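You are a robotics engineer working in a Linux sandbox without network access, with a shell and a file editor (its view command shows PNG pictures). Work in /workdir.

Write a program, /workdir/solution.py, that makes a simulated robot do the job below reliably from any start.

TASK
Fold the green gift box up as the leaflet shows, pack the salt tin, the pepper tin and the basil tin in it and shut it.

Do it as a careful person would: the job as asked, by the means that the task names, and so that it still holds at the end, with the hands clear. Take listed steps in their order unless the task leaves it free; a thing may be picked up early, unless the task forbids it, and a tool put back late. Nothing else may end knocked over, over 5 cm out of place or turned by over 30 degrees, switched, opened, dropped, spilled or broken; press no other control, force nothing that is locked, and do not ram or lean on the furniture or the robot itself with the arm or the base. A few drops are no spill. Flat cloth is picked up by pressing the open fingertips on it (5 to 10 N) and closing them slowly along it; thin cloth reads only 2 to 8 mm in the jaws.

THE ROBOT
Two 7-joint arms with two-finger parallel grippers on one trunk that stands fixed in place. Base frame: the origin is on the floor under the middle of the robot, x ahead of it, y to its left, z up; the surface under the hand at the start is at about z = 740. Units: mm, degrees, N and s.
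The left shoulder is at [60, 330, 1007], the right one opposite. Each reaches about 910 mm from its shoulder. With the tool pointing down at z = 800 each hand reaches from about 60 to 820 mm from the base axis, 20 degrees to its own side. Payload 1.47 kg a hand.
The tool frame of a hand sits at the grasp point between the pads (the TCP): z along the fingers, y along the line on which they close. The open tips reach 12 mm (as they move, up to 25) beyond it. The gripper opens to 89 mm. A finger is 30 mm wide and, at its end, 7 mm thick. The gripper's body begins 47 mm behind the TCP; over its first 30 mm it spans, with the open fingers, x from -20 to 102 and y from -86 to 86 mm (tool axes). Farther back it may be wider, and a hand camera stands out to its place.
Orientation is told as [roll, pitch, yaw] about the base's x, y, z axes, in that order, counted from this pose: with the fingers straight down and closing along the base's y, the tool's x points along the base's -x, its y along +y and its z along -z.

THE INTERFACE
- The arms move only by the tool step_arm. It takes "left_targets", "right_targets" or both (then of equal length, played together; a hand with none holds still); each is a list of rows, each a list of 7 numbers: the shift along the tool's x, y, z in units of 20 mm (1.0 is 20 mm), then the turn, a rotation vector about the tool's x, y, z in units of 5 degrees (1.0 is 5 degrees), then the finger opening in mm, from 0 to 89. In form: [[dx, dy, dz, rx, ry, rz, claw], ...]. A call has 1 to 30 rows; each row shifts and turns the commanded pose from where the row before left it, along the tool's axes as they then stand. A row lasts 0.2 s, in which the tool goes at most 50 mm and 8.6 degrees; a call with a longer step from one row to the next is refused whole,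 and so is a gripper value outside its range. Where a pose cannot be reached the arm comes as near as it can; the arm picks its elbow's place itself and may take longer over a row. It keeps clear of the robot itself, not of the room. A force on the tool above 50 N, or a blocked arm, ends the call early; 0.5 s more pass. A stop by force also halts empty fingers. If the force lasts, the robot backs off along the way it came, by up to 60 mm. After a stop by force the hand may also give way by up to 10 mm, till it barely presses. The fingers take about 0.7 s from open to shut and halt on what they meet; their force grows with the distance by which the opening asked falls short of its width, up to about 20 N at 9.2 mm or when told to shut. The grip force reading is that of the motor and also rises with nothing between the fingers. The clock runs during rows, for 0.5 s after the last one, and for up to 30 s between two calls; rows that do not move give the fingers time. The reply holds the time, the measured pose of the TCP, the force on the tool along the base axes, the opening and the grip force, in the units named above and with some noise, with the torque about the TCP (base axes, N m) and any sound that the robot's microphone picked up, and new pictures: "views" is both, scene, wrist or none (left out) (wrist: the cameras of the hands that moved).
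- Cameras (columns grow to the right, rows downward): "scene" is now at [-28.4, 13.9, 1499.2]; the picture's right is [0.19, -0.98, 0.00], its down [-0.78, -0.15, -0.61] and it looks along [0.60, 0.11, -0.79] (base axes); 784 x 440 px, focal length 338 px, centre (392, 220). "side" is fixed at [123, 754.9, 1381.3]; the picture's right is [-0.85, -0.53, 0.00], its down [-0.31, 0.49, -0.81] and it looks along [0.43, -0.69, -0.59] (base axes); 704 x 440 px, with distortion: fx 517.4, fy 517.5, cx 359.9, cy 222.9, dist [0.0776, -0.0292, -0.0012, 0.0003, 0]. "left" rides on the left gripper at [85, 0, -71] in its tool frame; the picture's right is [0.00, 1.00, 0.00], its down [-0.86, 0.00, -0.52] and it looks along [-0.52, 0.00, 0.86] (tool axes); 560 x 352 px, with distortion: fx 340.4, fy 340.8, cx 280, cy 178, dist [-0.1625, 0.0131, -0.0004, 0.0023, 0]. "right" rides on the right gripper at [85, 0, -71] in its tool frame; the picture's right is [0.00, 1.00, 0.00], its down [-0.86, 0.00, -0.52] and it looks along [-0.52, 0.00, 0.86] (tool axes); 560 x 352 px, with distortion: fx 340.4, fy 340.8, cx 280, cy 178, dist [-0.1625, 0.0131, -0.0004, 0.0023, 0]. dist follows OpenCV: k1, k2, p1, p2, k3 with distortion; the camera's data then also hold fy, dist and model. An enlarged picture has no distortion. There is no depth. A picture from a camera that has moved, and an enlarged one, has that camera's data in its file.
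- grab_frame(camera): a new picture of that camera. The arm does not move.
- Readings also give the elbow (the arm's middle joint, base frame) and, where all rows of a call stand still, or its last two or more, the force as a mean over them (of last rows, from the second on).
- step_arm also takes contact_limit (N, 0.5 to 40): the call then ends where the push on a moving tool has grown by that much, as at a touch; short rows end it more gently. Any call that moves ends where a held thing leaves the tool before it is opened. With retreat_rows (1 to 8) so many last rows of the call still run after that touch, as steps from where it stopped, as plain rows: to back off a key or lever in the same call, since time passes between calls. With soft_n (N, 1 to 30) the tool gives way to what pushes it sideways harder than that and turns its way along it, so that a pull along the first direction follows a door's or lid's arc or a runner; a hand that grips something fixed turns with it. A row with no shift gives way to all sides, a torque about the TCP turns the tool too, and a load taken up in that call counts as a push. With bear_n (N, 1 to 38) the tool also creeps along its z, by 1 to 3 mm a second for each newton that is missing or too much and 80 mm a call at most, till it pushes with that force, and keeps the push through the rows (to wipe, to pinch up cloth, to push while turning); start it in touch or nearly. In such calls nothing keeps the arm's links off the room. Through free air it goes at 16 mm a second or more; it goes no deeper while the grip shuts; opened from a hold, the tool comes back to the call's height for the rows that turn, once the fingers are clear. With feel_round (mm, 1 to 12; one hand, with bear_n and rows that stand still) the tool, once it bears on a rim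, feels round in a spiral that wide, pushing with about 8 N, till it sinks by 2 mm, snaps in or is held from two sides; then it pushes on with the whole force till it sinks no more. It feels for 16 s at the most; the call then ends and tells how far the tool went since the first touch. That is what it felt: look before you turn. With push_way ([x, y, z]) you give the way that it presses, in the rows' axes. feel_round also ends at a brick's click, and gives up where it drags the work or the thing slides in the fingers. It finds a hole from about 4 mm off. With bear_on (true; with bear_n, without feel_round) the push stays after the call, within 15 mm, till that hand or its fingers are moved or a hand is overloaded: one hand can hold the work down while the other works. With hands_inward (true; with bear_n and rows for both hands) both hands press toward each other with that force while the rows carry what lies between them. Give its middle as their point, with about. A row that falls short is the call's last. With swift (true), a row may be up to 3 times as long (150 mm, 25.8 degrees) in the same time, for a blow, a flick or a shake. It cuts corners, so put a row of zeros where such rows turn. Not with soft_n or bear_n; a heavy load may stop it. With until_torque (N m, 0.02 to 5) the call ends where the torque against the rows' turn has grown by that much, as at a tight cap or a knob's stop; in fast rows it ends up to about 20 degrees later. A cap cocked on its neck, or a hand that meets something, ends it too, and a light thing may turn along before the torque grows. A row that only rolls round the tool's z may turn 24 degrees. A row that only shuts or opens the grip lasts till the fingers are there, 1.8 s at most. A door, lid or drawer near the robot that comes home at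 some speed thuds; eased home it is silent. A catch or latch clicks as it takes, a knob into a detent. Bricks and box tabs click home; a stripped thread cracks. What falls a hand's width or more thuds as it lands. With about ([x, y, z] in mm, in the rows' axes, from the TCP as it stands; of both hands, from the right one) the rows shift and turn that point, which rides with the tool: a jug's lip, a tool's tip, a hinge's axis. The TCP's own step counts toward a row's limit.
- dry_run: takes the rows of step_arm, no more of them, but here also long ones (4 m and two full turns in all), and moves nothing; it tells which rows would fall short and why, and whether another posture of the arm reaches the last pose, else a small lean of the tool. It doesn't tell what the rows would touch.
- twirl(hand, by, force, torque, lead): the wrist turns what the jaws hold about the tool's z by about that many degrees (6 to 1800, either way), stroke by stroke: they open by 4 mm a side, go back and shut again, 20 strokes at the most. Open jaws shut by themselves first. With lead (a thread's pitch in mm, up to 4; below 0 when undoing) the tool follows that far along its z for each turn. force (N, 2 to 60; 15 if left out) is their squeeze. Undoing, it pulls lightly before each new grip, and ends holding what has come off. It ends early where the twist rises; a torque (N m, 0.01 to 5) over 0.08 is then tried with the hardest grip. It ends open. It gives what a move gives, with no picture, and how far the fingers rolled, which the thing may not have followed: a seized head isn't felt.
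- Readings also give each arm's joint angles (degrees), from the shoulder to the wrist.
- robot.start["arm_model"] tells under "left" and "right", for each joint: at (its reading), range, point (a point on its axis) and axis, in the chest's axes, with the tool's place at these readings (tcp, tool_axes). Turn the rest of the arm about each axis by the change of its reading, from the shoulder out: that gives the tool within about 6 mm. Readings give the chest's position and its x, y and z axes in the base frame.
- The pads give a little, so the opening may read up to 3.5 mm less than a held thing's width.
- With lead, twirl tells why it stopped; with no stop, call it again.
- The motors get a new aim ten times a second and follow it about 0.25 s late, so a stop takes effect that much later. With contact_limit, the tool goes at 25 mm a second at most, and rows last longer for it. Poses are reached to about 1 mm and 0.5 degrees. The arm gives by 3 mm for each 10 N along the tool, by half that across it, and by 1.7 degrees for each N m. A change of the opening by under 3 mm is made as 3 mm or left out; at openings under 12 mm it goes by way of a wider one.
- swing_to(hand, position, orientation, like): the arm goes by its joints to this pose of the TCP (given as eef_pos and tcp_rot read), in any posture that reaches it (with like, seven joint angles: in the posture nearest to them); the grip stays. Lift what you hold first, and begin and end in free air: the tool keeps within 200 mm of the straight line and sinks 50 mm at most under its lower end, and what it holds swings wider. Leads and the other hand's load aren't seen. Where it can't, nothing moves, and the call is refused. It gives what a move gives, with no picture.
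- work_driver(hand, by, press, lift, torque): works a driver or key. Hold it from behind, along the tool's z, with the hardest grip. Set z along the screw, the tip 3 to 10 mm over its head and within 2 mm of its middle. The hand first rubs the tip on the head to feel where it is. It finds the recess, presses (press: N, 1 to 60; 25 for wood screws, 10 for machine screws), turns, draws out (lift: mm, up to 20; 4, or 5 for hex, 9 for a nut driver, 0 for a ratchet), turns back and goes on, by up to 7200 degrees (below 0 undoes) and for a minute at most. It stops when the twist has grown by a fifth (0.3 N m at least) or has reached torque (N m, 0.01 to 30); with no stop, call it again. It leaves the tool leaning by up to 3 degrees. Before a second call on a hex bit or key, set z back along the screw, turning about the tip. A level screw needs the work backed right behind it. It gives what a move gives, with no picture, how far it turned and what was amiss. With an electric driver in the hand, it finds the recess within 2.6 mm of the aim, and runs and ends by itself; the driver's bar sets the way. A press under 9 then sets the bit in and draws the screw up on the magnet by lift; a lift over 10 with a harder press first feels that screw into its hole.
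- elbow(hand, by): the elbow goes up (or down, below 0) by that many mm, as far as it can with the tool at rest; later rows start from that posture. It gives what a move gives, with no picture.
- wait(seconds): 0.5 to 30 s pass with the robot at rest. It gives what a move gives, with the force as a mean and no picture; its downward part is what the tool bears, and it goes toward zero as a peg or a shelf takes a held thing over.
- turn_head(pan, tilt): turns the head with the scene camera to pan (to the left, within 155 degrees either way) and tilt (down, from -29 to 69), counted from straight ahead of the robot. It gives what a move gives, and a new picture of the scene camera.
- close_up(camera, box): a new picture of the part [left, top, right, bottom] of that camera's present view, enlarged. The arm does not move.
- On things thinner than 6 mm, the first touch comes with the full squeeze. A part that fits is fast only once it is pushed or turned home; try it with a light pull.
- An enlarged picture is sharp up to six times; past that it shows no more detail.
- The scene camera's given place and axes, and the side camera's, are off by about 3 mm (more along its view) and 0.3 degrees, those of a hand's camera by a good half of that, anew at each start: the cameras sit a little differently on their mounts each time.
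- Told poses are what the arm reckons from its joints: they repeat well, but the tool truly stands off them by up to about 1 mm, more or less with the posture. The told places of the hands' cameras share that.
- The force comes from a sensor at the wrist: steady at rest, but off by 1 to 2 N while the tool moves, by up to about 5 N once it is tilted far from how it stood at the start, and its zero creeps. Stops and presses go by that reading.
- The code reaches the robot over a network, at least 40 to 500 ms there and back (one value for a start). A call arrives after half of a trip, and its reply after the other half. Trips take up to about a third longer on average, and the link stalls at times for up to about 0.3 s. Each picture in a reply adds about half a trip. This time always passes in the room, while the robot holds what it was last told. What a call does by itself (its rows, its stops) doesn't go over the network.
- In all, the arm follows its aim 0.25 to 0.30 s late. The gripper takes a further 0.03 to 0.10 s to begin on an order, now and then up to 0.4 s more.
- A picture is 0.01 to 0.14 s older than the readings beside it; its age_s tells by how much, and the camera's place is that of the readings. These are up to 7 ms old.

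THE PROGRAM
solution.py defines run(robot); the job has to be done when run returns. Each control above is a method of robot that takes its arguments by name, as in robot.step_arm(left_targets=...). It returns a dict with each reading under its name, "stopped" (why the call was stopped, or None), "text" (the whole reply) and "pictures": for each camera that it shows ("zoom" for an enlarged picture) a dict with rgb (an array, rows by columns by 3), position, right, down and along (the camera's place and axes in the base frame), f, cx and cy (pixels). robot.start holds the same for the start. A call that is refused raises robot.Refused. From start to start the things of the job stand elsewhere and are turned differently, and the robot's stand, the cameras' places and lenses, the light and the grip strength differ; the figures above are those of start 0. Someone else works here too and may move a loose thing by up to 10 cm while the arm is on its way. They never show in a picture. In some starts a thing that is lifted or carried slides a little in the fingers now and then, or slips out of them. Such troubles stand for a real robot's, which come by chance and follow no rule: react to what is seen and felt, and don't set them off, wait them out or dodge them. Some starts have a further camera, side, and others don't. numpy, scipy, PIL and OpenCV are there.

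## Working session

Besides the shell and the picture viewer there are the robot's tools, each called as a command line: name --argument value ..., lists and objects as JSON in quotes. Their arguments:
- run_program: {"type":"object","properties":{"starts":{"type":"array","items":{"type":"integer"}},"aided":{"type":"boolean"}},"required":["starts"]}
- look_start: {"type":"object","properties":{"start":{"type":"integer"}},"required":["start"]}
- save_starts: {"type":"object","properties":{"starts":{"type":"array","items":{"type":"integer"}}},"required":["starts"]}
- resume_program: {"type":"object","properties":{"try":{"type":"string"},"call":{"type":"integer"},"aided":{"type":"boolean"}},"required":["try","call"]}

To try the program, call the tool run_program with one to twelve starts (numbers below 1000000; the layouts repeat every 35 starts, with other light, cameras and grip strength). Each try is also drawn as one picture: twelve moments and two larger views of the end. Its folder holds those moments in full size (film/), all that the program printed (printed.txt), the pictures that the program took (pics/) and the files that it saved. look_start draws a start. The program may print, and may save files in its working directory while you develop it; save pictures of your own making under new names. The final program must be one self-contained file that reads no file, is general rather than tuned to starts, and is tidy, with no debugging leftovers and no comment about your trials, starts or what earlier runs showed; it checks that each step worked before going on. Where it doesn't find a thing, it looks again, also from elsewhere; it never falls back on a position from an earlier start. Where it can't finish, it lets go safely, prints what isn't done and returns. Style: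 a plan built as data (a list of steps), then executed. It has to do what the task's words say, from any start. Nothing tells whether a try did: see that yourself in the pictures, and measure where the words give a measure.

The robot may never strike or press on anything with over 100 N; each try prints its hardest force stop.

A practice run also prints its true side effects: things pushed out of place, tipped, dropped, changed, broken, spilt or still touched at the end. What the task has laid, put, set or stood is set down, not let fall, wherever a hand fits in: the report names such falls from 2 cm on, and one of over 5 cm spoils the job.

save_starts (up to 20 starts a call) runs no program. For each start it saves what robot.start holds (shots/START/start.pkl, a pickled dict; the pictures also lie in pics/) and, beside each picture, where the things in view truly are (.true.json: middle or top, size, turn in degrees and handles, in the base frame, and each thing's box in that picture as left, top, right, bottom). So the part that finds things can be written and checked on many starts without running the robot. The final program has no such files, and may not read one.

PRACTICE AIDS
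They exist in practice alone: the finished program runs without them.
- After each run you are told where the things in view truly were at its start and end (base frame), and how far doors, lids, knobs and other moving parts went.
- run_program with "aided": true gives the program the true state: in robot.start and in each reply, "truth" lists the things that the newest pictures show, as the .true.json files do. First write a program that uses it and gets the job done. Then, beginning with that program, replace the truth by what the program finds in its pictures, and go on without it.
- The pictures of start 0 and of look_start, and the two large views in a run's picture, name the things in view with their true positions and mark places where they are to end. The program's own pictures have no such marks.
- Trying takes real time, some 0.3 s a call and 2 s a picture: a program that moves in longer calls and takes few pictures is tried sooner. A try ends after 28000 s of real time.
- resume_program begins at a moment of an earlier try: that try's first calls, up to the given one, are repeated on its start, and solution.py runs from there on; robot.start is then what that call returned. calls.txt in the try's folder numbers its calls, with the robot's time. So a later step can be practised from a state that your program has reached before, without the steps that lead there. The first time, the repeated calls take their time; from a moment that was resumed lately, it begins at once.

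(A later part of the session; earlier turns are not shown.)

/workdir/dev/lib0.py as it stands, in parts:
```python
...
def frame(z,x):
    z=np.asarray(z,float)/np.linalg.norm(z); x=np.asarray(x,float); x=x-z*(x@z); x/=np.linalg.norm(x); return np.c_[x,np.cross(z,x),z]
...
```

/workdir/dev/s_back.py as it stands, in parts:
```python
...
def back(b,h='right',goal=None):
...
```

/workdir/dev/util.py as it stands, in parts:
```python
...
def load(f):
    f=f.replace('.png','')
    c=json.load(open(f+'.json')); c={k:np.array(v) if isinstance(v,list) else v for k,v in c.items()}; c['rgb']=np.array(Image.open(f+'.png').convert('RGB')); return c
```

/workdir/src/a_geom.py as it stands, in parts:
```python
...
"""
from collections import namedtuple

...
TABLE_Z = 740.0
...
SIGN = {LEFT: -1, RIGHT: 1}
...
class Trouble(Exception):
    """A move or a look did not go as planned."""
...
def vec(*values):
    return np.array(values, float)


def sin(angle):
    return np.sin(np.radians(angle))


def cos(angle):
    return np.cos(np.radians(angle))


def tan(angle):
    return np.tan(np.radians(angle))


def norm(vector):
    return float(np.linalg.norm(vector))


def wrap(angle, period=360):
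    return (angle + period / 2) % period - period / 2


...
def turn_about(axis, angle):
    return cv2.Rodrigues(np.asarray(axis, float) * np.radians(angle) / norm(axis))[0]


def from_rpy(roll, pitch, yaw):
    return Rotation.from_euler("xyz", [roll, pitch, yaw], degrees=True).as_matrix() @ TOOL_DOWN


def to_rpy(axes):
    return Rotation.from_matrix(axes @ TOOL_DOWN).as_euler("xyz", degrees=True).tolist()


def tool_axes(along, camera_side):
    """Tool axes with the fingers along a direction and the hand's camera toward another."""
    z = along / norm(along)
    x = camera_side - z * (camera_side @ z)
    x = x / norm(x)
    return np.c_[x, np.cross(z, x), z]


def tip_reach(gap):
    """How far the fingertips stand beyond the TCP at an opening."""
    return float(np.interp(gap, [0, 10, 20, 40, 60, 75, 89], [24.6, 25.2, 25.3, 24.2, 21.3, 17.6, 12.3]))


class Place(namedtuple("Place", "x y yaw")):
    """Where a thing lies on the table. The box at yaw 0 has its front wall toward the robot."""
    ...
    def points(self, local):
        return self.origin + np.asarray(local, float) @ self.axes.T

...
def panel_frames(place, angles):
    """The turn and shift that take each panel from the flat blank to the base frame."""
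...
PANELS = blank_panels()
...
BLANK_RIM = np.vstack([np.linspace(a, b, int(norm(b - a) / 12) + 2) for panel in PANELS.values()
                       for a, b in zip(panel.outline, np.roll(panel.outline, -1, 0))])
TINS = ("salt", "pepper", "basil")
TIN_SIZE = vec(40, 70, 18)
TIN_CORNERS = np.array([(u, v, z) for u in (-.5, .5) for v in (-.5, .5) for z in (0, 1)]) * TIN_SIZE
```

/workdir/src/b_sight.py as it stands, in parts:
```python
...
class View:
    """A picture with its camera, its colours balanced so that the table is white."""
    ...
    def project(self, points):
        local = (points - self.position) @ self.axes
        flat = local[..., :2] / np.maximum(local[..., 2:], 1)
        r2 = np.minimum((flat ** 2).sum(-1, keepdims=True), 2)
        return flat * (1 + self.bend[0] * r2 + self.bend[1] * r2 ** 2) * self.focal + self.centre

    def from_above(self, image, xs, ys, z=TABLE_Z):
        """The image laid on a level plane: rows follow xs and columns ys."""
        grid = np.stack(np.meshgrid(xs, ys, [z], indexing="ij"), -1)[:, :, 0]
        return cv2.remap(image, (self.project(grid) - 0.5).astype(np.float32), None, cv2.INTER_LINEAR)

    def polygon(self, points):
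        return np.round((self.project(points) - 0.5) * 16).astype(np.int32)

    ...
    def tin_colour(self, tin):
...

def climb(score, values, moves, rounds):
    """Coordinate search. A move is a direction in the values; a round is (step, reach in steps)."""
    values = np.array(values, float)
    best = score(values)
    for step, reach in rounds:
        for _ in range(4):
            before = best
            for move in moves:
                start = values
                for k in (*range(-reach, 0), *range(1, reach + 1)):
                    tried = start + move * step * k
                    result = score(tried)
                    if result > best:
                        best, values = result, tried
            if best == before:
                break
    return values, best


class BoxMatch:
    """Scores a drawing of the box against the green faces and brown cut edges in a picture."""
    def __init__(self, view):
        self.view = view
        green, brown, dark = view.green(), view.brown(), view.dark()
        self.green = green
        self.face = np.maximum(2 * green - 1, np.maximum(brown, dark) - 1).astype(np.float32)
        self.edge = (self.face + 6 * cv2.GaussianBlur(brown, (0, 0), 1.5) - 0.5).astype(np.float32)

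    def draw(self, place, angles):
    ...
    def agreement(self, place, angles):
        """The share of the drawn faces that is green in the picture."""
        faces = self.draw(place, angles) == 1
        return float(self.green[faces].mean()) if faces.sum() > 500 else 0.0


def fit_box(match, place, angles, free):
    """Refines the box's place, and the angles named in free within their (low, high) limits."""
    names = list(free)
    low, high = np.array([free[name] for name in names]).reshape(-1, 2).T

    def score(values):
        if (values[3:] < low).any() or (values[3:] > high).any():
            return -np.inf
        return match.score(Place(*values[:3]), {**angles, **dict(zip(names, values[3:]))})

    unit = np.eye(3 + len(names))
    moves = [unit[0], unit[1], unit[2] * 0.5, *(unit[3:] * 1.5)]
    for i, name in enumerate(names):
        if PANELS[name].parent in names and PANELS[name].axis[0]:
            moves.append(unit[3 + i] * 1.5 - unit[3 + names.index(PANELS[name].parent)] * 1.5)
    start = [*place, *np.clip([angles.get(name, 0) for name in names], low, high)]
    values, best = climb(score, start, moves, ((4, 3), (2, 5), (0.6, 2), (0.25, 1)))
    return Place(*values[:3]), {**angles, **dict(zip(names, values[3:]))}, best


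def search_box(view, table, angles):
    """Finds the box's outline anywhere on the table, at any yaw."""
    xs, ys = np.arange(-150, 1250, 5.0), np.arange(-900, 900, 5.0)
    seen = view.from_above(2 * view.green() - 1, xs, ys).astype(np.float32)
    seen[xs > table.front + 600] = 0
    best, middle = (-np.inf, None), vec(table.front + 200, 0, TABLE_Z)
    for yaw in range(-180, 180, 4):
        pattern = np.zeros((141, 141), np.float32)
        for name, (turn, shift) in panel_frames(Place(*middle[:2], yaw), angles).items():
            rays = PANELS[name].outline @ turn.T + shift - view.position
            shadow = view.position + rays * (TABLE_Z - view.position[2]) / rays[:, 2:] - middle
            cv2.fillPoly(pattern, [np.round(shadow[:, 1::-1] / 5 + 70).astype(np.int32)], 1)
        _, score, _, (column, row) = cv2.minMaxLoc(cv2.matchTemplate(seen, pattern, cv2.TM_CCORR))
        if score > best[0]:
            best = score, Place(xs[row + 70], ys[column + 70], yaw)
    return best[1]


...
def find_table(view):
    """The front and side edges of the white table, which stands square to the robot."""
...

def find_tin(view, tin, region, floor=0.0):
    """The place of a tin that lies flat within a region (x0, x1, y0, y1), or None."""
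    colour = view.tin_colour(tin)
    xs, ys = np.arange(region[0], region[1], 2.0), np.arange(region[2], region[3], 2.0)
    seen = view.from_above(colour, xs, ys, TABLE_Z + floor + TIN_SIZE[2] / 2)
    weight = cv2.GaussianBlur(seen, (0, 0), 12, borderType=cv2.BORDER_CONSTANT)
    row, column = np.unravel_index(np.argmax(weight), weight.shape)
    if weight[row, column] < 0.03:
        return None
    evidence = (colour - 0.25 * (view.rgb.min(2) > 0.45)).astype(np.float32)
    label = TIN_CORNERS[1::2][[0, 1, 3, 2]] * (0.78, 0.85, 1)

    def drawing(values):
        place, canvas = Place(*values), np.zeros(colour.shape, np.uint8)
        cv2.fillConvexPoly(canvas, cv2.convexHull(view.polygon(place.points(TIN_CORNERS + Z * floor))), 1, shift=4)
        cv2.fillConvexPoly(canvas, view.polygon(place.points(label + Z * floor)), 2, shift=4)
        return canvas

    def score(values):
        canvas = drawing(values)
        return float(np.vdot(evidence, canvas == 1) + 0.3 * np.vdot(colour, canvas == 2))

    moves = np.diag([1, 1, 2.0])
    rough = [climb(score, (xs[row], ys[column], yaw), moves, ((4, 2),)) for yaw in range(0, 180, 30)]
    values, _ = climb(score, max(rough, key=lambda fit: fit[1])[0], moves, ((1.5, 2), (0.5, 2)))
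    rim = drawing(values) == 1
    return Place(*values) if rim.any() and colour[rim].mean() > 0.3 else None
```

```bash
cd /workdir; grep -rh "short" runs/*/printed.txt | grep -v SHORT | head -5 | cut -c1-400; cat > solution.py <<'EOF'
import numpy as np
def run(robot):
    r=robot.step_arm(right_targets=[[-2.4,0,0,0,0,0,50]]*14+[[2,0,0,0,0,0,50]]*2); print(r['stopped'],'\n',r['text'][:900], r['right_eef_pos']); print([k for k in r])
    r=robot.step_arm(right_targets=[[2,0,0,0,0,0,50]]*1); print(r['right_eef_pos'])
    r=robot.dry_run(right_targets=[[-20,0,0,0,0,0,50]]); print(r['text'],[k for k in r])
    r=robot.dry_run(right_targets=[[5,0,0,0,0,0,50]]); print(r['text'])
    r=robot.grab_frame(camera='scene'); print([k for k in r], [k for k in r['pictures']['scene']])
    r=robot.close_up(camera='scene',box=[300,100,400,300]); print(r['text'], r['pictures']['zoom']['rgb'].shape,{k:v for k,v in r['pictures']['zoom'].items() if k!='rgb'})
    r=robot.close_up(camera='scene',box=[200,100,500,300]); print(r['pictures']['zoom']['rgb'].shape)
EOF
```

```text
left hand out of reach, approached as far as the arm can: row 4 (row 4: the arm is stretched; short by 27.0 mm and 4.0 degrees)
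right hand out of reach, approached as far as the arm can: row 10 (row 10: joint 2, 7 at its end (1 is at the shoulder); short by 3.0 mm and 8.0 degrees)
    if getattr(s,'shorts',0)>3: raise RuntimeError('short')
RuntimeError: short
```

run_program --starts '[2]' --aided true

```text
start 2: the program ran to its end; ended at 5 s after 7 calls; force stops 0; side effects: none; picture: runs/059_start2/film.png
truly, at the start (base frame, mm): green gift box middle [588.0, 30.0, 741.0], turned -173.0 degrees; salt tin middle [536.0, 240.0, 749.0], turned -74.0 degrees; green gift box inside top [589.0, 26.0, 743.0], turned -173.0 degrees; pepper tin middle [542.0, -304.0, 749.0], turned 0.0 degrees; basil tin middle [553.0, -385.0, 749.0], turned 28.0 degrees; green gift box right lid wing middle [509.0, -151.0, 741.0], turned to 0.0 degrees (shut 90.0, open 0.0); green gift box right front ear middle [470.0, 100.0, 741.0], turned to -0.0 degrees (shut 90.0, open 0.0); green gift box right back ear middle [490.0, -67.0, 741.0], turned to 0.0 degrees (shut 90.0, open 0.0); green gift box right outer wall middle [469.0, 15.0, 741.0], turned to -0.0 degrees (shut 90.0, open 0.0); green gift box right wall top middle [434.0, 11.0, 741.0], turned to 0.0 degrees (shut 90.0, open 0.0); green gift box front wall middle [578.0, 114.0, 741.0], turned to 0.0 degrees (shut 90.0, open 0.0); green gift box right inner wall middle [400.0, 7.0, 741.0], turned to 0.0 degrees (shut 90.0, open 0.0); green gift box lid middle [609.0, -139.0, 741.0], turned to -0.0 degrees (shut 90.0, open 0.0); green gift box tuck flap middle [619.0, -218.0, 741.0], turned to -0.0 degrees (shut 90.0, open 0.0); green gift box back wall middle [599.0, -55.0, 741.0], turned to -0.0 degrees (shut 90.0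, open 0.0); green gift box left front ear middle [686.0, 126.0, 741.0], turned to -0.0 degrees (shut 90.0, open 0.0)
truly, at the end (base frame, mm): green gift box middle [588.0, 30.0, 741.0], turned -173.0 degrees; salt tin middle [536.0, 240.0, 749.0], turned -74.0 degrees; green gift box inside top [589.0, 26.0, 743.0], turned -173.0 degrees; pepper tin middle [542.0, -304.0, 749.0], turned 0.0 degrees; basil tin middle [553.0, -385.0, 749.0], turned 28.0 degrees; green gift box tuck flap middle [619.0, -218.0, 741.0], turned to -0.0 degrees (shut 90.0, open 0.0); leaflet middle [884.0, -144.0, 873.0], turned -105.0 degrees; green gift box left lid wing middle [708.0, -126.0, 741.0], turned to 0.0 degrees (shut 90.0, open 0.0); green gift box lid middle [609.0, -139.0, 741.0], turned to -0.0 degrees (shut 90.0, open 0.0); green gift box right front ear middle [470.0, 100.0, 741.0], turned to -0.0 degrees (shut 90.0, open 0.0); green gift box left back ear middle [706.0, -40.0, 741.0], turned to 0.0 degrees (shut 90.0, open 0.0); green gift box back wall middle [599.0, -55.0, 741.0], turned to -0.0 degrees (shut 90.0, open 0.0); green gift box right outer wall middle [469.0, 15.0, 741.0], turned to -0.0 degrees (shut 90.0, open 0.0); green gift box right wall top middle [434.0, 11.0, 741.0], turned to 0.0 degrees (shut 90.0, open 0.0); green gift box right lid wing middle [509.0, -151.0, 741.0], turned to 0.0 degrees (shut 90.0, open 0.0); green gift box front wall middle [578.0, 114.0, 741.0], turned to 0.0 degrees (shut 90.0, open 0.0)
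truly, parts that move: green gift box right lid wing turns from 90 (shut) to 0 (open) degrees: 0 at the start, 0 to 0 on the way, 0 at the end; green gift box right front ear turns from 90 (shut) to 0 (open) degrees: -0 at the start, -0 to -0 on the way, -0 at the end; green gift box right back ear turns from 90 (shut) to 0 (open) degrees: 0 at the start, 0 to 0 on the way, 0 at the end; green gift box right outer wall turns from 90 (shut) to 0 (open) degrees: -0 at the start, -0 to -0 on the way, -0 at the end; green gift box right wall top turns from 90 (shut) to 0 (open) degrees: 0 at the start, 0 to 0 on the way, 0 at the end; green gift box front wall turns from 90 (shut) to 0 (open) degrees: 0 at the start, 0 to 0 on the way, 0 at the end; green gift box right inner wall turns from 90 (shut) to 0 (open) degrees: 0 at the start, 0 to 0 on the way, 0 at the end; green gift box lid turns from 90 (shut) to 0 (open) degrees: -0 at the start, -0 to -0 on the way, -0 at the end
None 
 time_s: 2.5
left_eef_pos: [439.2, 146.9, 1041.8]
left_tcp_rot: [0.0, 0.0, 0.1]
left_wrist_force: [-0.1, 0.1, 0.0]
left_ft_torque: [-0.01, -0.01, 0.0]
left_finger_gap: 88.7
left_gripper_force: 0.0
left_joint angles: [40.2, -11.6, -13.1, 116.6, -2.7, 74.7, -151.9]
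left_elbow: [61.0, 345.1, 1304.0]
right_eef_pos: [714.0, -194.7, 1026.2]
right_tcp_rot: [-0.2, -0.1, 0.0]
right_wrist_force: [-0.3, 0.2, 0.5]
right_ft_torque: [-0.02, -0.01, 0.0]
right_finger_gap: 50.0
right_gripper_force: 0.1
right_joint angles: [17.4, 55.0, -23.5, 25.7, 19.2, 100.9, -172.7]
right_elbow: [321.9, -270.0, 1136.0]
right hand out of reach, approached as far as the arm can: row 7 (row 7: the arm is stretched; short by 42.0 mm and 0.0 degrees)
right joints allow a turn about the tool's z of: [350.0, 0.0]
chest position: [0.0, 0.1, 1007.0]
chest axes: [[1.0, 0.0, 0.0], [0.0, 1.0, 0.0], [0.0, 0.0, 1.0]]
head pan, tilt:  [714.0, -194.7, 1026.2]
['stopped', 'text', 'time_s', 'left_eef_pos', 'left_tcp_rot', 'left_wrist_force', 'left_ft_torque', 'left_finger_gap', 'left_gripper_force', 'left_joint angles', 'left_elbow', 'right_eef_pos', 'right_tcp_rot', 'right_wrist_force', 'right_ft_torque', 'right_finger_gap', 'right_gripper_force', 'right_joint angles', 'right_elbow', 'right hand out of reach, approached as far as the arm can', "right joints allow a turn about the tool's z of", 'chest position', 'chest axes', 'head pan, tilt', 'truth', 'pictures']
[674.0, -194.8, 1025.1]
right hand would fall short: row 1 (row 1: the arm is stretched; short by 359.0 mm and 0.0 degrees; no clear posture reaches the last pose from here) ['stopped', 'text', 'right hand would fall short', 'truth', 'pictures']
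every row is in reach
['stopped', 'text', 'taken', 'truth', 'pictures'] ['position', 'right', 'down', 'along', 'f', 'cx', 'cy', 'age_s', 'rgb']
2.20 times; it has an f, cx and cy of its own (440, 784, 3) {'position': array([ -28.4,  -11. , 1498.6]), 'right': array([-0.1474, -0.9891,  0.    ]), 'down': array([-0.7866,  0.1172, -0.6062]), 'along': array([ 0.5996, -0.0893, -0.7953]), 'f': 701.1, 'cx': 484.4, 'cy': 264.0, 'age_s': 0.042}
(440, 784, 3)
```

```bash
cd /workdir; cat > dev/v5.py <<'EOF'
import pickle,json,time,sys,glob
exec(open('/workdir/src/a_geom.py').read()+open('/workdir/src/b_sight.py').read())
L=[]
for s in range(20):
    S=pickle.load(open(f'shots/{s}/start.pkl','rb')); T={}
    for f in glob.glob(f'shots/{s}/pics/*.true.json'):
        j=json.load(open(f))
        for t in (j if isinstance(j,list) else j['things']): T[t['name']]=t
    b=T['green gift box']; p=Place(*b['centre'][:2],wrap(b['yaw']+90)); tb=find_table(View(S['pictures']['scene']))
    o=[]
    for sv in (1,-1):
        P=p.points([(153,73*sv,0),(-153,-73*sv,0)]); P=P[np.argsort(-P[:,1])]
        o.append((int(norm(P[0,:2]-(60,330))),int(norm(P[1,:2]-(60,-330))),int(P[:,0].min()-tb.front),int(P[0,1]-P[1,1])))
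    tins={k[:-4]:Place(*t['centre'][:2],t['yaw']) for k,t in T.items() if k.endswith(' tin')}
    lf=T.get('leaflet'); rim=p.points(BLANK_RIM)
    print(s,[int(x) for x in tb],int(p.yaw),o,[int(norm(vec(t.x,abs(t.y))-(60,330))) for t in tins.values()],int(rim[:,0].max()-tb.front),lf and (lf['centre'][0]-tb.front,lf['yaw'],lf['size']))
    L.append((tuple(tb),tuple(p),{k:tuple(v) for k,v in tins.items()}))
pickle.dump(L,open('dev/layouts.pkl','wb'))
EOF
python dev/v5.py
```

```text
0 [390, 440, -350] 130 [(666, 533, 172, 308), (790, 501, 78, 84)] [421, 469, 618] 442 None
1 [390, 500, -288] -7 [(415, 607, 84, 321), (560, 500, 46, 285)] [649, 566, 667] 420 None
2 [337, 298, -502] -83 [(702, 469, 108, 182), (442, 753, 90, 107)] [484, 482, 496] 474 None
3 [383, 352, -444] -103 [(748, 515, 55, 73), (444, 732, 88, 211)] [515, 470, 685] 445 None
4 [341, 494, -300] 57 [(391, 715, 6, 44), (394, 590, 86, 289)] [398, 522, 399] 390 None
5 [281, 384, -404] -11 [(428, 464, 145, 328), (567, 337, 87, 272)] [327, 290, 543] 470 None
6 [380, 342, -446] 27 [(438, 645, 28, 206), (518, 502, 158, 338)] [461, 460, 717] 435 None
7 [385, 388, -402] -16 [(480, 482, 93, 334), (623, 357, 8, 253)] [391, 509, 682] 402 None
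8 [340, 384, -402] 44 [(468, 663, 36, 118), (486, 537, 141, 321)] [466, 480, 666] 436 None
9 [383, 302, -494] -3 [(472, 550, 86, 313), (606, 410, 70, 297)] [520, 404, 495] 431 None
10 [389, 346, -448] 144 [(620, 561, 208, 333), (758, 488, 90, 161)] [444, 475, 679] 406 None
11 [283, 444, -346] 37 [(300, 658, 34, 156), (380, 513, 151, 332)] [321, 403, 399] 441 None
12 [342, 344, -454] 53 [(416, 750, 52, 67), (442, 622, 140, 300)] [409, 663, 403] 440 None
13 [341, 438, -352] 4 [(440, 591, 116, 295), (571, 450, 137, 315)] [382, 379, 388] 480 None
14 [390, 500, -292] -9 [(479, 592, 130, 325), (624, 470, 82, 279)] [383, 577, 735] 461 None
15 [399, 346, -456] -125 [(438, 718, -21, 55), (441, 597, 62, 295)] [537, 435, 618] 353 None
16 [388, 304, -492] -69 [(718, 470, 112, 245), (528, 776, 60, 26)] [525, 582, 405] 451 None
17 [289, 498, -290] -16 [(408, 549, 178, 334), (551, 466, 93, 253)] [272, 599, 375] 487 None
18 [335, 290, -500] 11 [(427, 522, 37, 272), (526, 376, 95, 328)] [402, 468, 616] 420 None
19 [335, 354, -440] 97 [(752, 382, 93, 182), (538, 686, 75, 107)] [467, 350, 624] 459 None
```

```bash
cd /workdir; cat > src/c_arms.py <<'EOF'


# ---------------------------------------------------------------- arms

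class Pose(namedtuple("Pose", "point axes gap")):
    """A place of the TCP, the tool's axes and the finger opening."""

    def moved(self, offset):
        return self._replace(point=self.point + offset)

    def opened(self, gap):
        return self._replace(gap=gap)


def tip_pose(tip, axes, gap=0):
    """The pose that has the middle between the fingertips at a point."""
    return Pose(tip - axes[:, 2] * tip_reach(gap), axes, gap)


def shoulder_distance(hand, point):
    return norm(vec(point[0] - 60, point[1] + SIGN[hand] * 330))


class Arms:
    """Moves the hands through poses given in the base frame."""

    REST_JOINTS = [105.0, -45.0, -95.0, 130.0, -45.0, 65.0, -90.0]

    def __init__(self, robot):
        self.robot = robot
        self.reading = dict(robot.start)
        self.clicks = 0
        self.aim = {hand: self.measured(hand, min(self.gap(hand), 89)) for hand in HANDS}

    def call(self, control, **arguments):
        try:
            reply = getattr(self.robot, control)(**arguments)
        except self.robot.Refused as refusal:
            raise Trouble(f"{control} was refused: {refusal}") from None
        self.reading.update(reply)
        self.clicks += reply["text"].count("click")
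        return reply

    def gap(self, hand):
        return max(float(self.reading[f"{hand}_finger_gap"]), 0.0)

    def force(self, hand):
        return vec(*self.reading[f"{hand}_wrist_force"])

    def measured(self, hand, gap):
        """Where the hand is, less what the arm gives under its load."""
        axes = from_rpy(*self.reading[f"{hand}_tcp_rot"])
        give = axes @ (axes.T @ self.force(hand) * (0.15, 0.15, 0.3))
        return Pose(vec(*self.reading[f"{hand}_eef_pos"]) - give, axes, gap)

    def path(self, hand, poses, step=40):
        """The poses with rows of at most step mm and 8 degrees between them."""
        rows, last = [], self.aim[hand]
        for pose in poses:
            shift = pose.point - last.point
            turn = Rotation.from_matrix(last.axes.T @ pose.axes).as_rotvec()
            count = max(1, int(np.ceil(max(norm(shift) / step, np.degrees(norm(turn)) / 8))))
            rows += [Pose(last.point + shift * t, last.axes @ Rotation.from_rotvec(turn * t).as_matrix(), pose.gap)
                     for t in np.arange(1, count + 1) / count]
            last = pose
        return rows

    def targets(self, hand, poses):
        rows, last = [], self.aim[hand]
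        for pose in poses:
            shift = last.axes.T @ (pose.point - last.point)
            turn = Rotation.from_matrix(last.axes.T @ pose.axes).as_rotvec(degrees=True)
            rows.append([float(value) for value in (*shift / 20, *turn / 5, np.clip(pose.gap, 0, 89))])
            last = pose
        return rows

    def play(self, poses, step=40, loose=False, **options):
        """Moves hands together, each through its list of poses; tells whether a touch ended it."""
        while True:
            paths = {hand: self.path(hand, way, step) for hand, way in poses.items()}
            length = max(map(len, paths.values()))
            paths = {hand: path + path[-1:] * (length - len(path)) for hand, path in paths.items()}
            rows = {f"{hand}_targets": self.targets(hand, path[:30]) for hand, path in paths.items()}
            reply = self.call("step_arm", **rows, **options)
            stop = reply["stopped"] or ""
            short = re.search(r"\(row (\d+):.*short by ([\d.]+) mm and ([\d.]+)", reply["text"])
            ended = re.search(r"row (\d+)", stop) or short
            done = int(ended[1]) if ended else min(length, 30)
            for hand, path in paths.items():
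                last = path[done - 1]
                self.aim[hand] = self.measured(hand, last.gap) if ended or "bear_n" in options else last
            if "as much as was asked" in stop:
                return True
            if stop and "held thing" not in stop:
                raise Trouble(stop)
            if done == length:
                if short and not loose and (float(short[2]) > 8 or float(short[3]) > 6):
                    raise Trouble("a pose is out of reach")
                if not stop:
                    return False
            if short:
                poses = {hand: path[done:] for hand, path in paths.items()}
                if norm(vec(*short.groups()[1:])) > 60:
                    if loose:
                        return False
                    raise Trouble("the way is out of reach")
            else:
                poses = {hand: path[done - bool(stop):] for hand, path in paths.items()}

    def move(self, hand, *poses, **options):
        return self.play({hand: poses}, **options)

    def shift(self, hand, offset, **options):
        return self.move(hand, self.aim[hand].moved(offset), **options)

    def grip(self, hand, gap):
        self.move(hand, *[self.aim[hand].opened(gap)] * 3)

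    def pinch(self, hand, low, high, what):
        """Shuts the fingers and checks that something of the expected thickness is in them."""
        self.grip(hand, 0)
        self.wait(0.5)
        if not low <= self.gap(hand) <= high:
            raise Trouble(f"the {hand} hand missed {what}")

    def press(self, hand, force, rows=5, **options):
        down = (self.aim[hand].axes.T @ -Z).tolist()
        self.move(hand, *[self.aim[hand]] * rows, bear_n=force, push_way=down, **options)

    def wait(self, seconds):
        self.call("wait", seconds=seconds)

    def lift(self, hand, height):
        rise = TABLE_Z + height - self.aim[hand].point[2]
        if rise > 1:
            self.shift(hand, Z * rise, loose=True)

    def approach(self, hand, pose, height):
        """Goes to a pose from above, travelling at least height over the table."""
        self.lift(hand, height)
        above = pose.moved(Z * max(0, TABLE_Z + height - pose.point[2]))
        self.move(hand, above, loose=True)
        self.move(hand, pose)

    def reaches(self, hand, *poses):
        reply = self.call("dry_run", **{f"{hand}_targets": self.targets(hand, poses)})
        return "fall short" not in reply["text"]

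    def rest(self, *hands):
        """Takes the hands up and out of the head's view, each arm in its home posture."""
        for hand in hands:
            pose = Pose(vec(440, -SIGN[hand] * 340, TABLE_Z + 280), from_rpy(0, 0, -SIGN[hand] * 50),
                        self.aim[hand].gap)
            if norm(pose.point - self.aim[hand].point) > 1:
                self.lift(hand, 280)
                self.move(hand, pose, loose=True)
                self.call("swing_to", hand=hand, position=pose.point.tolist(),
                          orientation=to_rpy(pose.axes), like=self.REST_JOINTS)
                self.aim[hand] = pose


Stance = namedtuple("Stance", "origin axes")


def rolled(place, hand, angle, pivot):
    """The box rolled about a line that runs along v, pivot mm out on a hand's side."""
    turn = turn_about(place.axes @ Y, SIGN[hand] * angle)
    point = place.points((SIGN[hand] * pivot, 0, 0))
    return Stance(point + turn @ (place.origin - point), turn @ place.axes)


class Side:
    """The box frame as one hand uses it, mirrored so that u grows toward that hand's side."""

    def __init__(self, hand, box):
        self.origin, self.axes = box.origin, box.axes * (SIGN[hand], 1, 1)

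    def way(self, u, v, z):
        return self.axes @ vec(u, v, z)

    def tool(self, along, camera_side):
        return tool_axes(self.axes @ along, self.axes @ camera_side)

    def lean(self, turn=0, out=0, back=0):
        """Fingers down with the camera toward the robot, turned inward, then leant out and back."""
        along = -vec(tan(out), tan(back), 1)
        axis = np.cross(-Z, along) / norm(along)
        tilt = turn_about(axis, np.degrees(np.arcsin(norm(axis)))) if norm(axis) > 1e-6 else np.eye(3)
        return self.tool(along, tilt @ vec(-sin(turn), -cos(turn), 0))

    def pose(self, tip, axes, gap=0, facing=None):
        """The fingertips' middle at tip, or their corner that stands out toward facing."""
        point = self.origin + self.axes @ np.asarray(tip, float)
        if facing is not None:
            corner = np.clip(8 * axes.T @ self.way(*facing), -1, 1)
            point = point - axes @ (corner * (15.5, gap / 2 + 6, 0))
        return tip_pose(point, axes, gap)
EOF
sed -i 's/^from collections import namedtuple/import re\nfrom collections import namedtuple/; /^from scipy import ndimage/d' src/a_geom.py
cat > src/d_job.py <<'EOF'


# ---------------------------------------------------------------- what is known of the job

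WORK = Place(490, 0, 0)
WALL_LIMITS = (-10, 115)


class Job:
    """The arms, and the state of the table, the box and the tins as last seen."""

    def __init__(self, robot):
        self.arms = Arms(robot)
        self.head = None
        self.head_error = np.zeros(3), np.eye(3)
        self.table = self.place = None
        self.angles = dict.fromkeys(PANELS, 0.0)
        self.tins = {}
        self.packed = []
        self.latched = set()
        self.overbend = {}
        self.calibrated = False

    def side(self, hand):
        return Side(hand, self.place)

    def head_view(self, points):
        """An enlarged picture from the head that takes in the points."""
        pixels = self.head.project(np.asarray(points, float))
        low, high = np.maximum(pixels.min(0), 0), np.minimum(pixels.max(0), self.head.size)
        reply = self.arms.call("close_up", camera="scene", box=[int(edge) for edge in (*low, *high)])
        return View(reply["pictures"]["zoom"], *self.head_error)

    def hand_view(self, hand):
        return View(self.arms.call("grab_frame", camera=hand)["pictures"][hand])

    def table_view(self):
        front, left, right = self.table or (280, 520, -520)
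        return self.head_view([(x, y, TABLE_Z) for x in (front - 70, front + 560) for y in (left + 30, right - 30)])

    def box_corners(self, place=None):
        frames = panel_frames(place or self.place, self.angles)
        return np.vstack([PANELS[name].outline @ turn.T + shift for name, (turn, shift) in frames.items()])

    def look(self, free=None):
        """Measures the box's place, and the angles named in free within their limits."""
        for _ in range(3):
            corners = self.box_corners()
            match = BoxMatch(self.head_view(np.vstack([corners + (40, 40, 25), corners - (40, 40, 0)])))
            place, angles = fit_box(match, self.place, self.angles, free or {})
            if match.agreement(place, angles) > 0.85 and norm(place.origin - self.place.origin) < 40:
                self.place, self.angles = place, angles
                return
            self.place = search_box(self.table_view(), self.table, self.angles)
        raise Trouble("the box is not seen as expected")

    def find_tins(self, tins):
        """Finds tins on the table; those that are hidden are sought with the hands' cameras."""
        region = (self.table.front - 10, self.table.front + 520, self.table.right - 10, self.table.left + 10)
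        view = self.table_view()
        for tin in tins:
            place = spot_tin(view, tin, region)
            if place:
                around = place.points(TIN_CORNERS * (4, 2.3, 1))
                place = fit_tin(self.head_view(around), tin, place)
            self.tins[tin] = place or self.seek_tin(tin, region)

    def seek_tin(self, tin, region):
        for hand, x, y in ((hand, x, y) for x in (330, 560) for hand in HANDS for y in (60, 300)):
            self.arms.move(hand, Pose(vec(x, -SIGN[hand] * y, TABLE_Z + 290), from_rpy(0, 0, -SIGN[hand] * 10), 89))
            view = self.hand_view(hand)
            self.arms.rest(hand)
            place = spot_tin(view, tin, region)
            place = place and fit_tin(view, tin, place)
            if place:
                return place
        raise Trouble(f"the {tin} tin is nowhere on the table")

    def top_angle(self, name, first, goal):
        """How far to bend a crease: a set angle at first, then more by what it fell short."""
        if name in self.overbend and self.angles[name] > 40:
            first = self.overbend[name] + (goal - self.angles[name]) / 0.6
        self.overbend[name] = min(first, 168)
        return self.overbend[name]


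def survey(job):
    arms = job.arms
    arms.rest(*HANDS)
    job.head = View(arms.call("turn_head", pan=0, tilt=54)["pictures"]["scene"])
    job.table = None
    view = job.table_view()
    job.table = find_table(view)
    job.place = search_box(view, job.table, job.angles)
    job.look()
    job.find_tins(TINS)


def calibrate(job):
    """Takes the head camera's mounting error out.

    Each hand's camera sees the flat blank from two opposite sides, which cancels its own
    error; the head camera is then shifted and turned till it agrees with their mean.
    """
    arms, seen = job.arms, []
    for hand in HANDS:
        for yaw in (0, 180):
            axes = from_rpy(0, 0, -SIGN[hand] * (yaw - 0.01))
            target = job.place.points((0, 25, 225))
            arms.move(hand, Pose(target + axes[:, 0] * 70, from_rpy(0, 0, -SIGN[hand] * (45 + yaw / 4)), 0),
                      Pose(target + axes[:, 0] * 70, axes, 0), loose=True)
            arms.wait(0.5)
            seen.append(fit_box(BoxMatch(job.hand_view(hand)), job.place, job.angles, {})[0])
        arms.rest(hand)
    if np.ptp(seen, axis=0).max() > 16:
        job.look()
        raise Trouble("the hands' cameras disagree about the blank")
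    true = Place(*np.mean(seen, 0))
    job.head_error = np.zeros(3), np.eye(3)
    job.look()
    turn = turn_about(Z, true.yaw - job.place.yaw)
    shift = true.origin + turn @ (job.head.position - job.place.origin) - job.head.position
    job.head_error, job.place, job.calibrated = (shift, turn), true, True
    job.table = find_table(job.table_view())
EOF
python - <<'EOF'
s=open('/workdir/src/b_sight.py').read()
s=s[:s.index('def find_tin')]
s+='''def spot_tin(view, tin, region, floor=0.0):
    """Roughly where a tin's colour is strongest within a region (x0, x1, y0, y1), or None."""
    xs, ys = np.arange(region[0], region[1], 2.0), np.arange(region[2], region[3], 2.0)
    seen = view.from_above(view.tin_colour(tin), xs, ys, TABLE_Z + floor + TIN_SIZE[2] / 2)
    weight = cv2.GaussianBlur(seen, (0, 0), 12, borderType=cv2.BORDER_CONSTANT)
    row, column = np.unravel_index(np.argmax(weight), weight.shape)
    return Place(xs[row], ys[column], 0) if weight[row, column] > 0.02 else None


def fit_tin(view, tin, near, floor=0.0):
    """The place of a tin that lies flat near a spot, found by its coloured rim and sides, or None."""
    colour = view.tin_colour(tin).astype(np.float32)
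    evidence = colour - np.float32(0.25) * (view.rgb.min(2) > 0.45)
    label = TIN_CORNERS[[1, 3, 7, 5]] * (0.8, 0.88, 1)

    def drawing(values):
        place, canvas = Place(*values), np.zeros(colour.shape, np.uint8)
        cv2.fillConvexPoly(canvas, cv2.convexHull(view.polygon(place.points(TIN_CORNERS + Z * floor))), 1, shift=4)
        cv2.fillConvexPoly(canvas, view.polygon(place.points(label + Z * floor)), 2, shift=4)
        return canvas

    def score(values):
        canvas = drawing(values)
        return float(np.vdot(evidence, canvas == 1) + 0.3 * np.vdot(colour, canvas == 2))

    moves = np.diag([1, 1, 2.0])
    rough = [climb(score, (near.x, near.y, yaw), moves, ((4, 3),)) for yaw in range(0, 180, 30)]
    values, _ = climb(score, max(rough, key=lambda fit: fit[1])[0], moves, ((1.5, 2), (0.5, 2)))
    rim = drawing(values) == 1
    return Place(*values) if rim.any() and colour[rim].mean() > 0.3 else None
'''
a=s.index('def fit_box'); b=s.index('def search_box')
s=s[:a]+'''def fit_box(match, place, angles, free):
    """Refines the box's place, and the angles named in free within their (low, high) limits."""
    names = list(free)
    low, high = np.array([free[name] for name in names]).reshape(-1, 2).T

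    def score(values):
        if (values[3:] < low).any() or (values[3:] > high).any():
            return -np.inf
        return match.score(Place(*values[:3]), {**angles, **dict(zip(names, values[3:]))})

    unit = np.eye(3 + len(names))
    slides, folds = [unit[0], unit[1], unit[2] * 0.5], list(unit[3:] * 1.5)
    chained = [folds[i] - folds[names.index(PANELS[name].parent)] for i, name in enumerate(names)
               if PANELS[name].parent in names and PANELS[name].axis[0]]
    values = [*place, *np.clip([angles[name] for name in names], low, high)]
    values, _ = climb(score, values, slides, ((4, 3), (1.5, 2)))
    values, _ = climb(score, values, folds + chained, ((2, 60),), passes=2)
    values, _ = climb(score, values, slides + folds + chained, ((1.5, 3), (0.6, 2), (0.25, 1)))
    return Place(*values[:3]), {**angles, **dict(zip(names, values[3:]))}


'''+s[b:]
s=s.replace("def climb(score, values, moves, rounds):","def climb(score, values, moves, rounds, passes=4):").replace("        for _ in range(4):\n            before","        for _ in range(passes):\n            before")
s=s.replace("""        self.face = np.maximum(2 * green - 1, np.maximum(brown, dark) - 1).astype(np.float32)
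""","""        face = np.maximum(2 * green - 1, np.maximum(brown, dark) - 1).astype(np.float32)
        self.face = cv2.GaussianBlur(face, (0, 0), 1.5)
""")
open('/workdir/src/b_sight.py','w').write(s)
EOF
```

```text
(no output)
```

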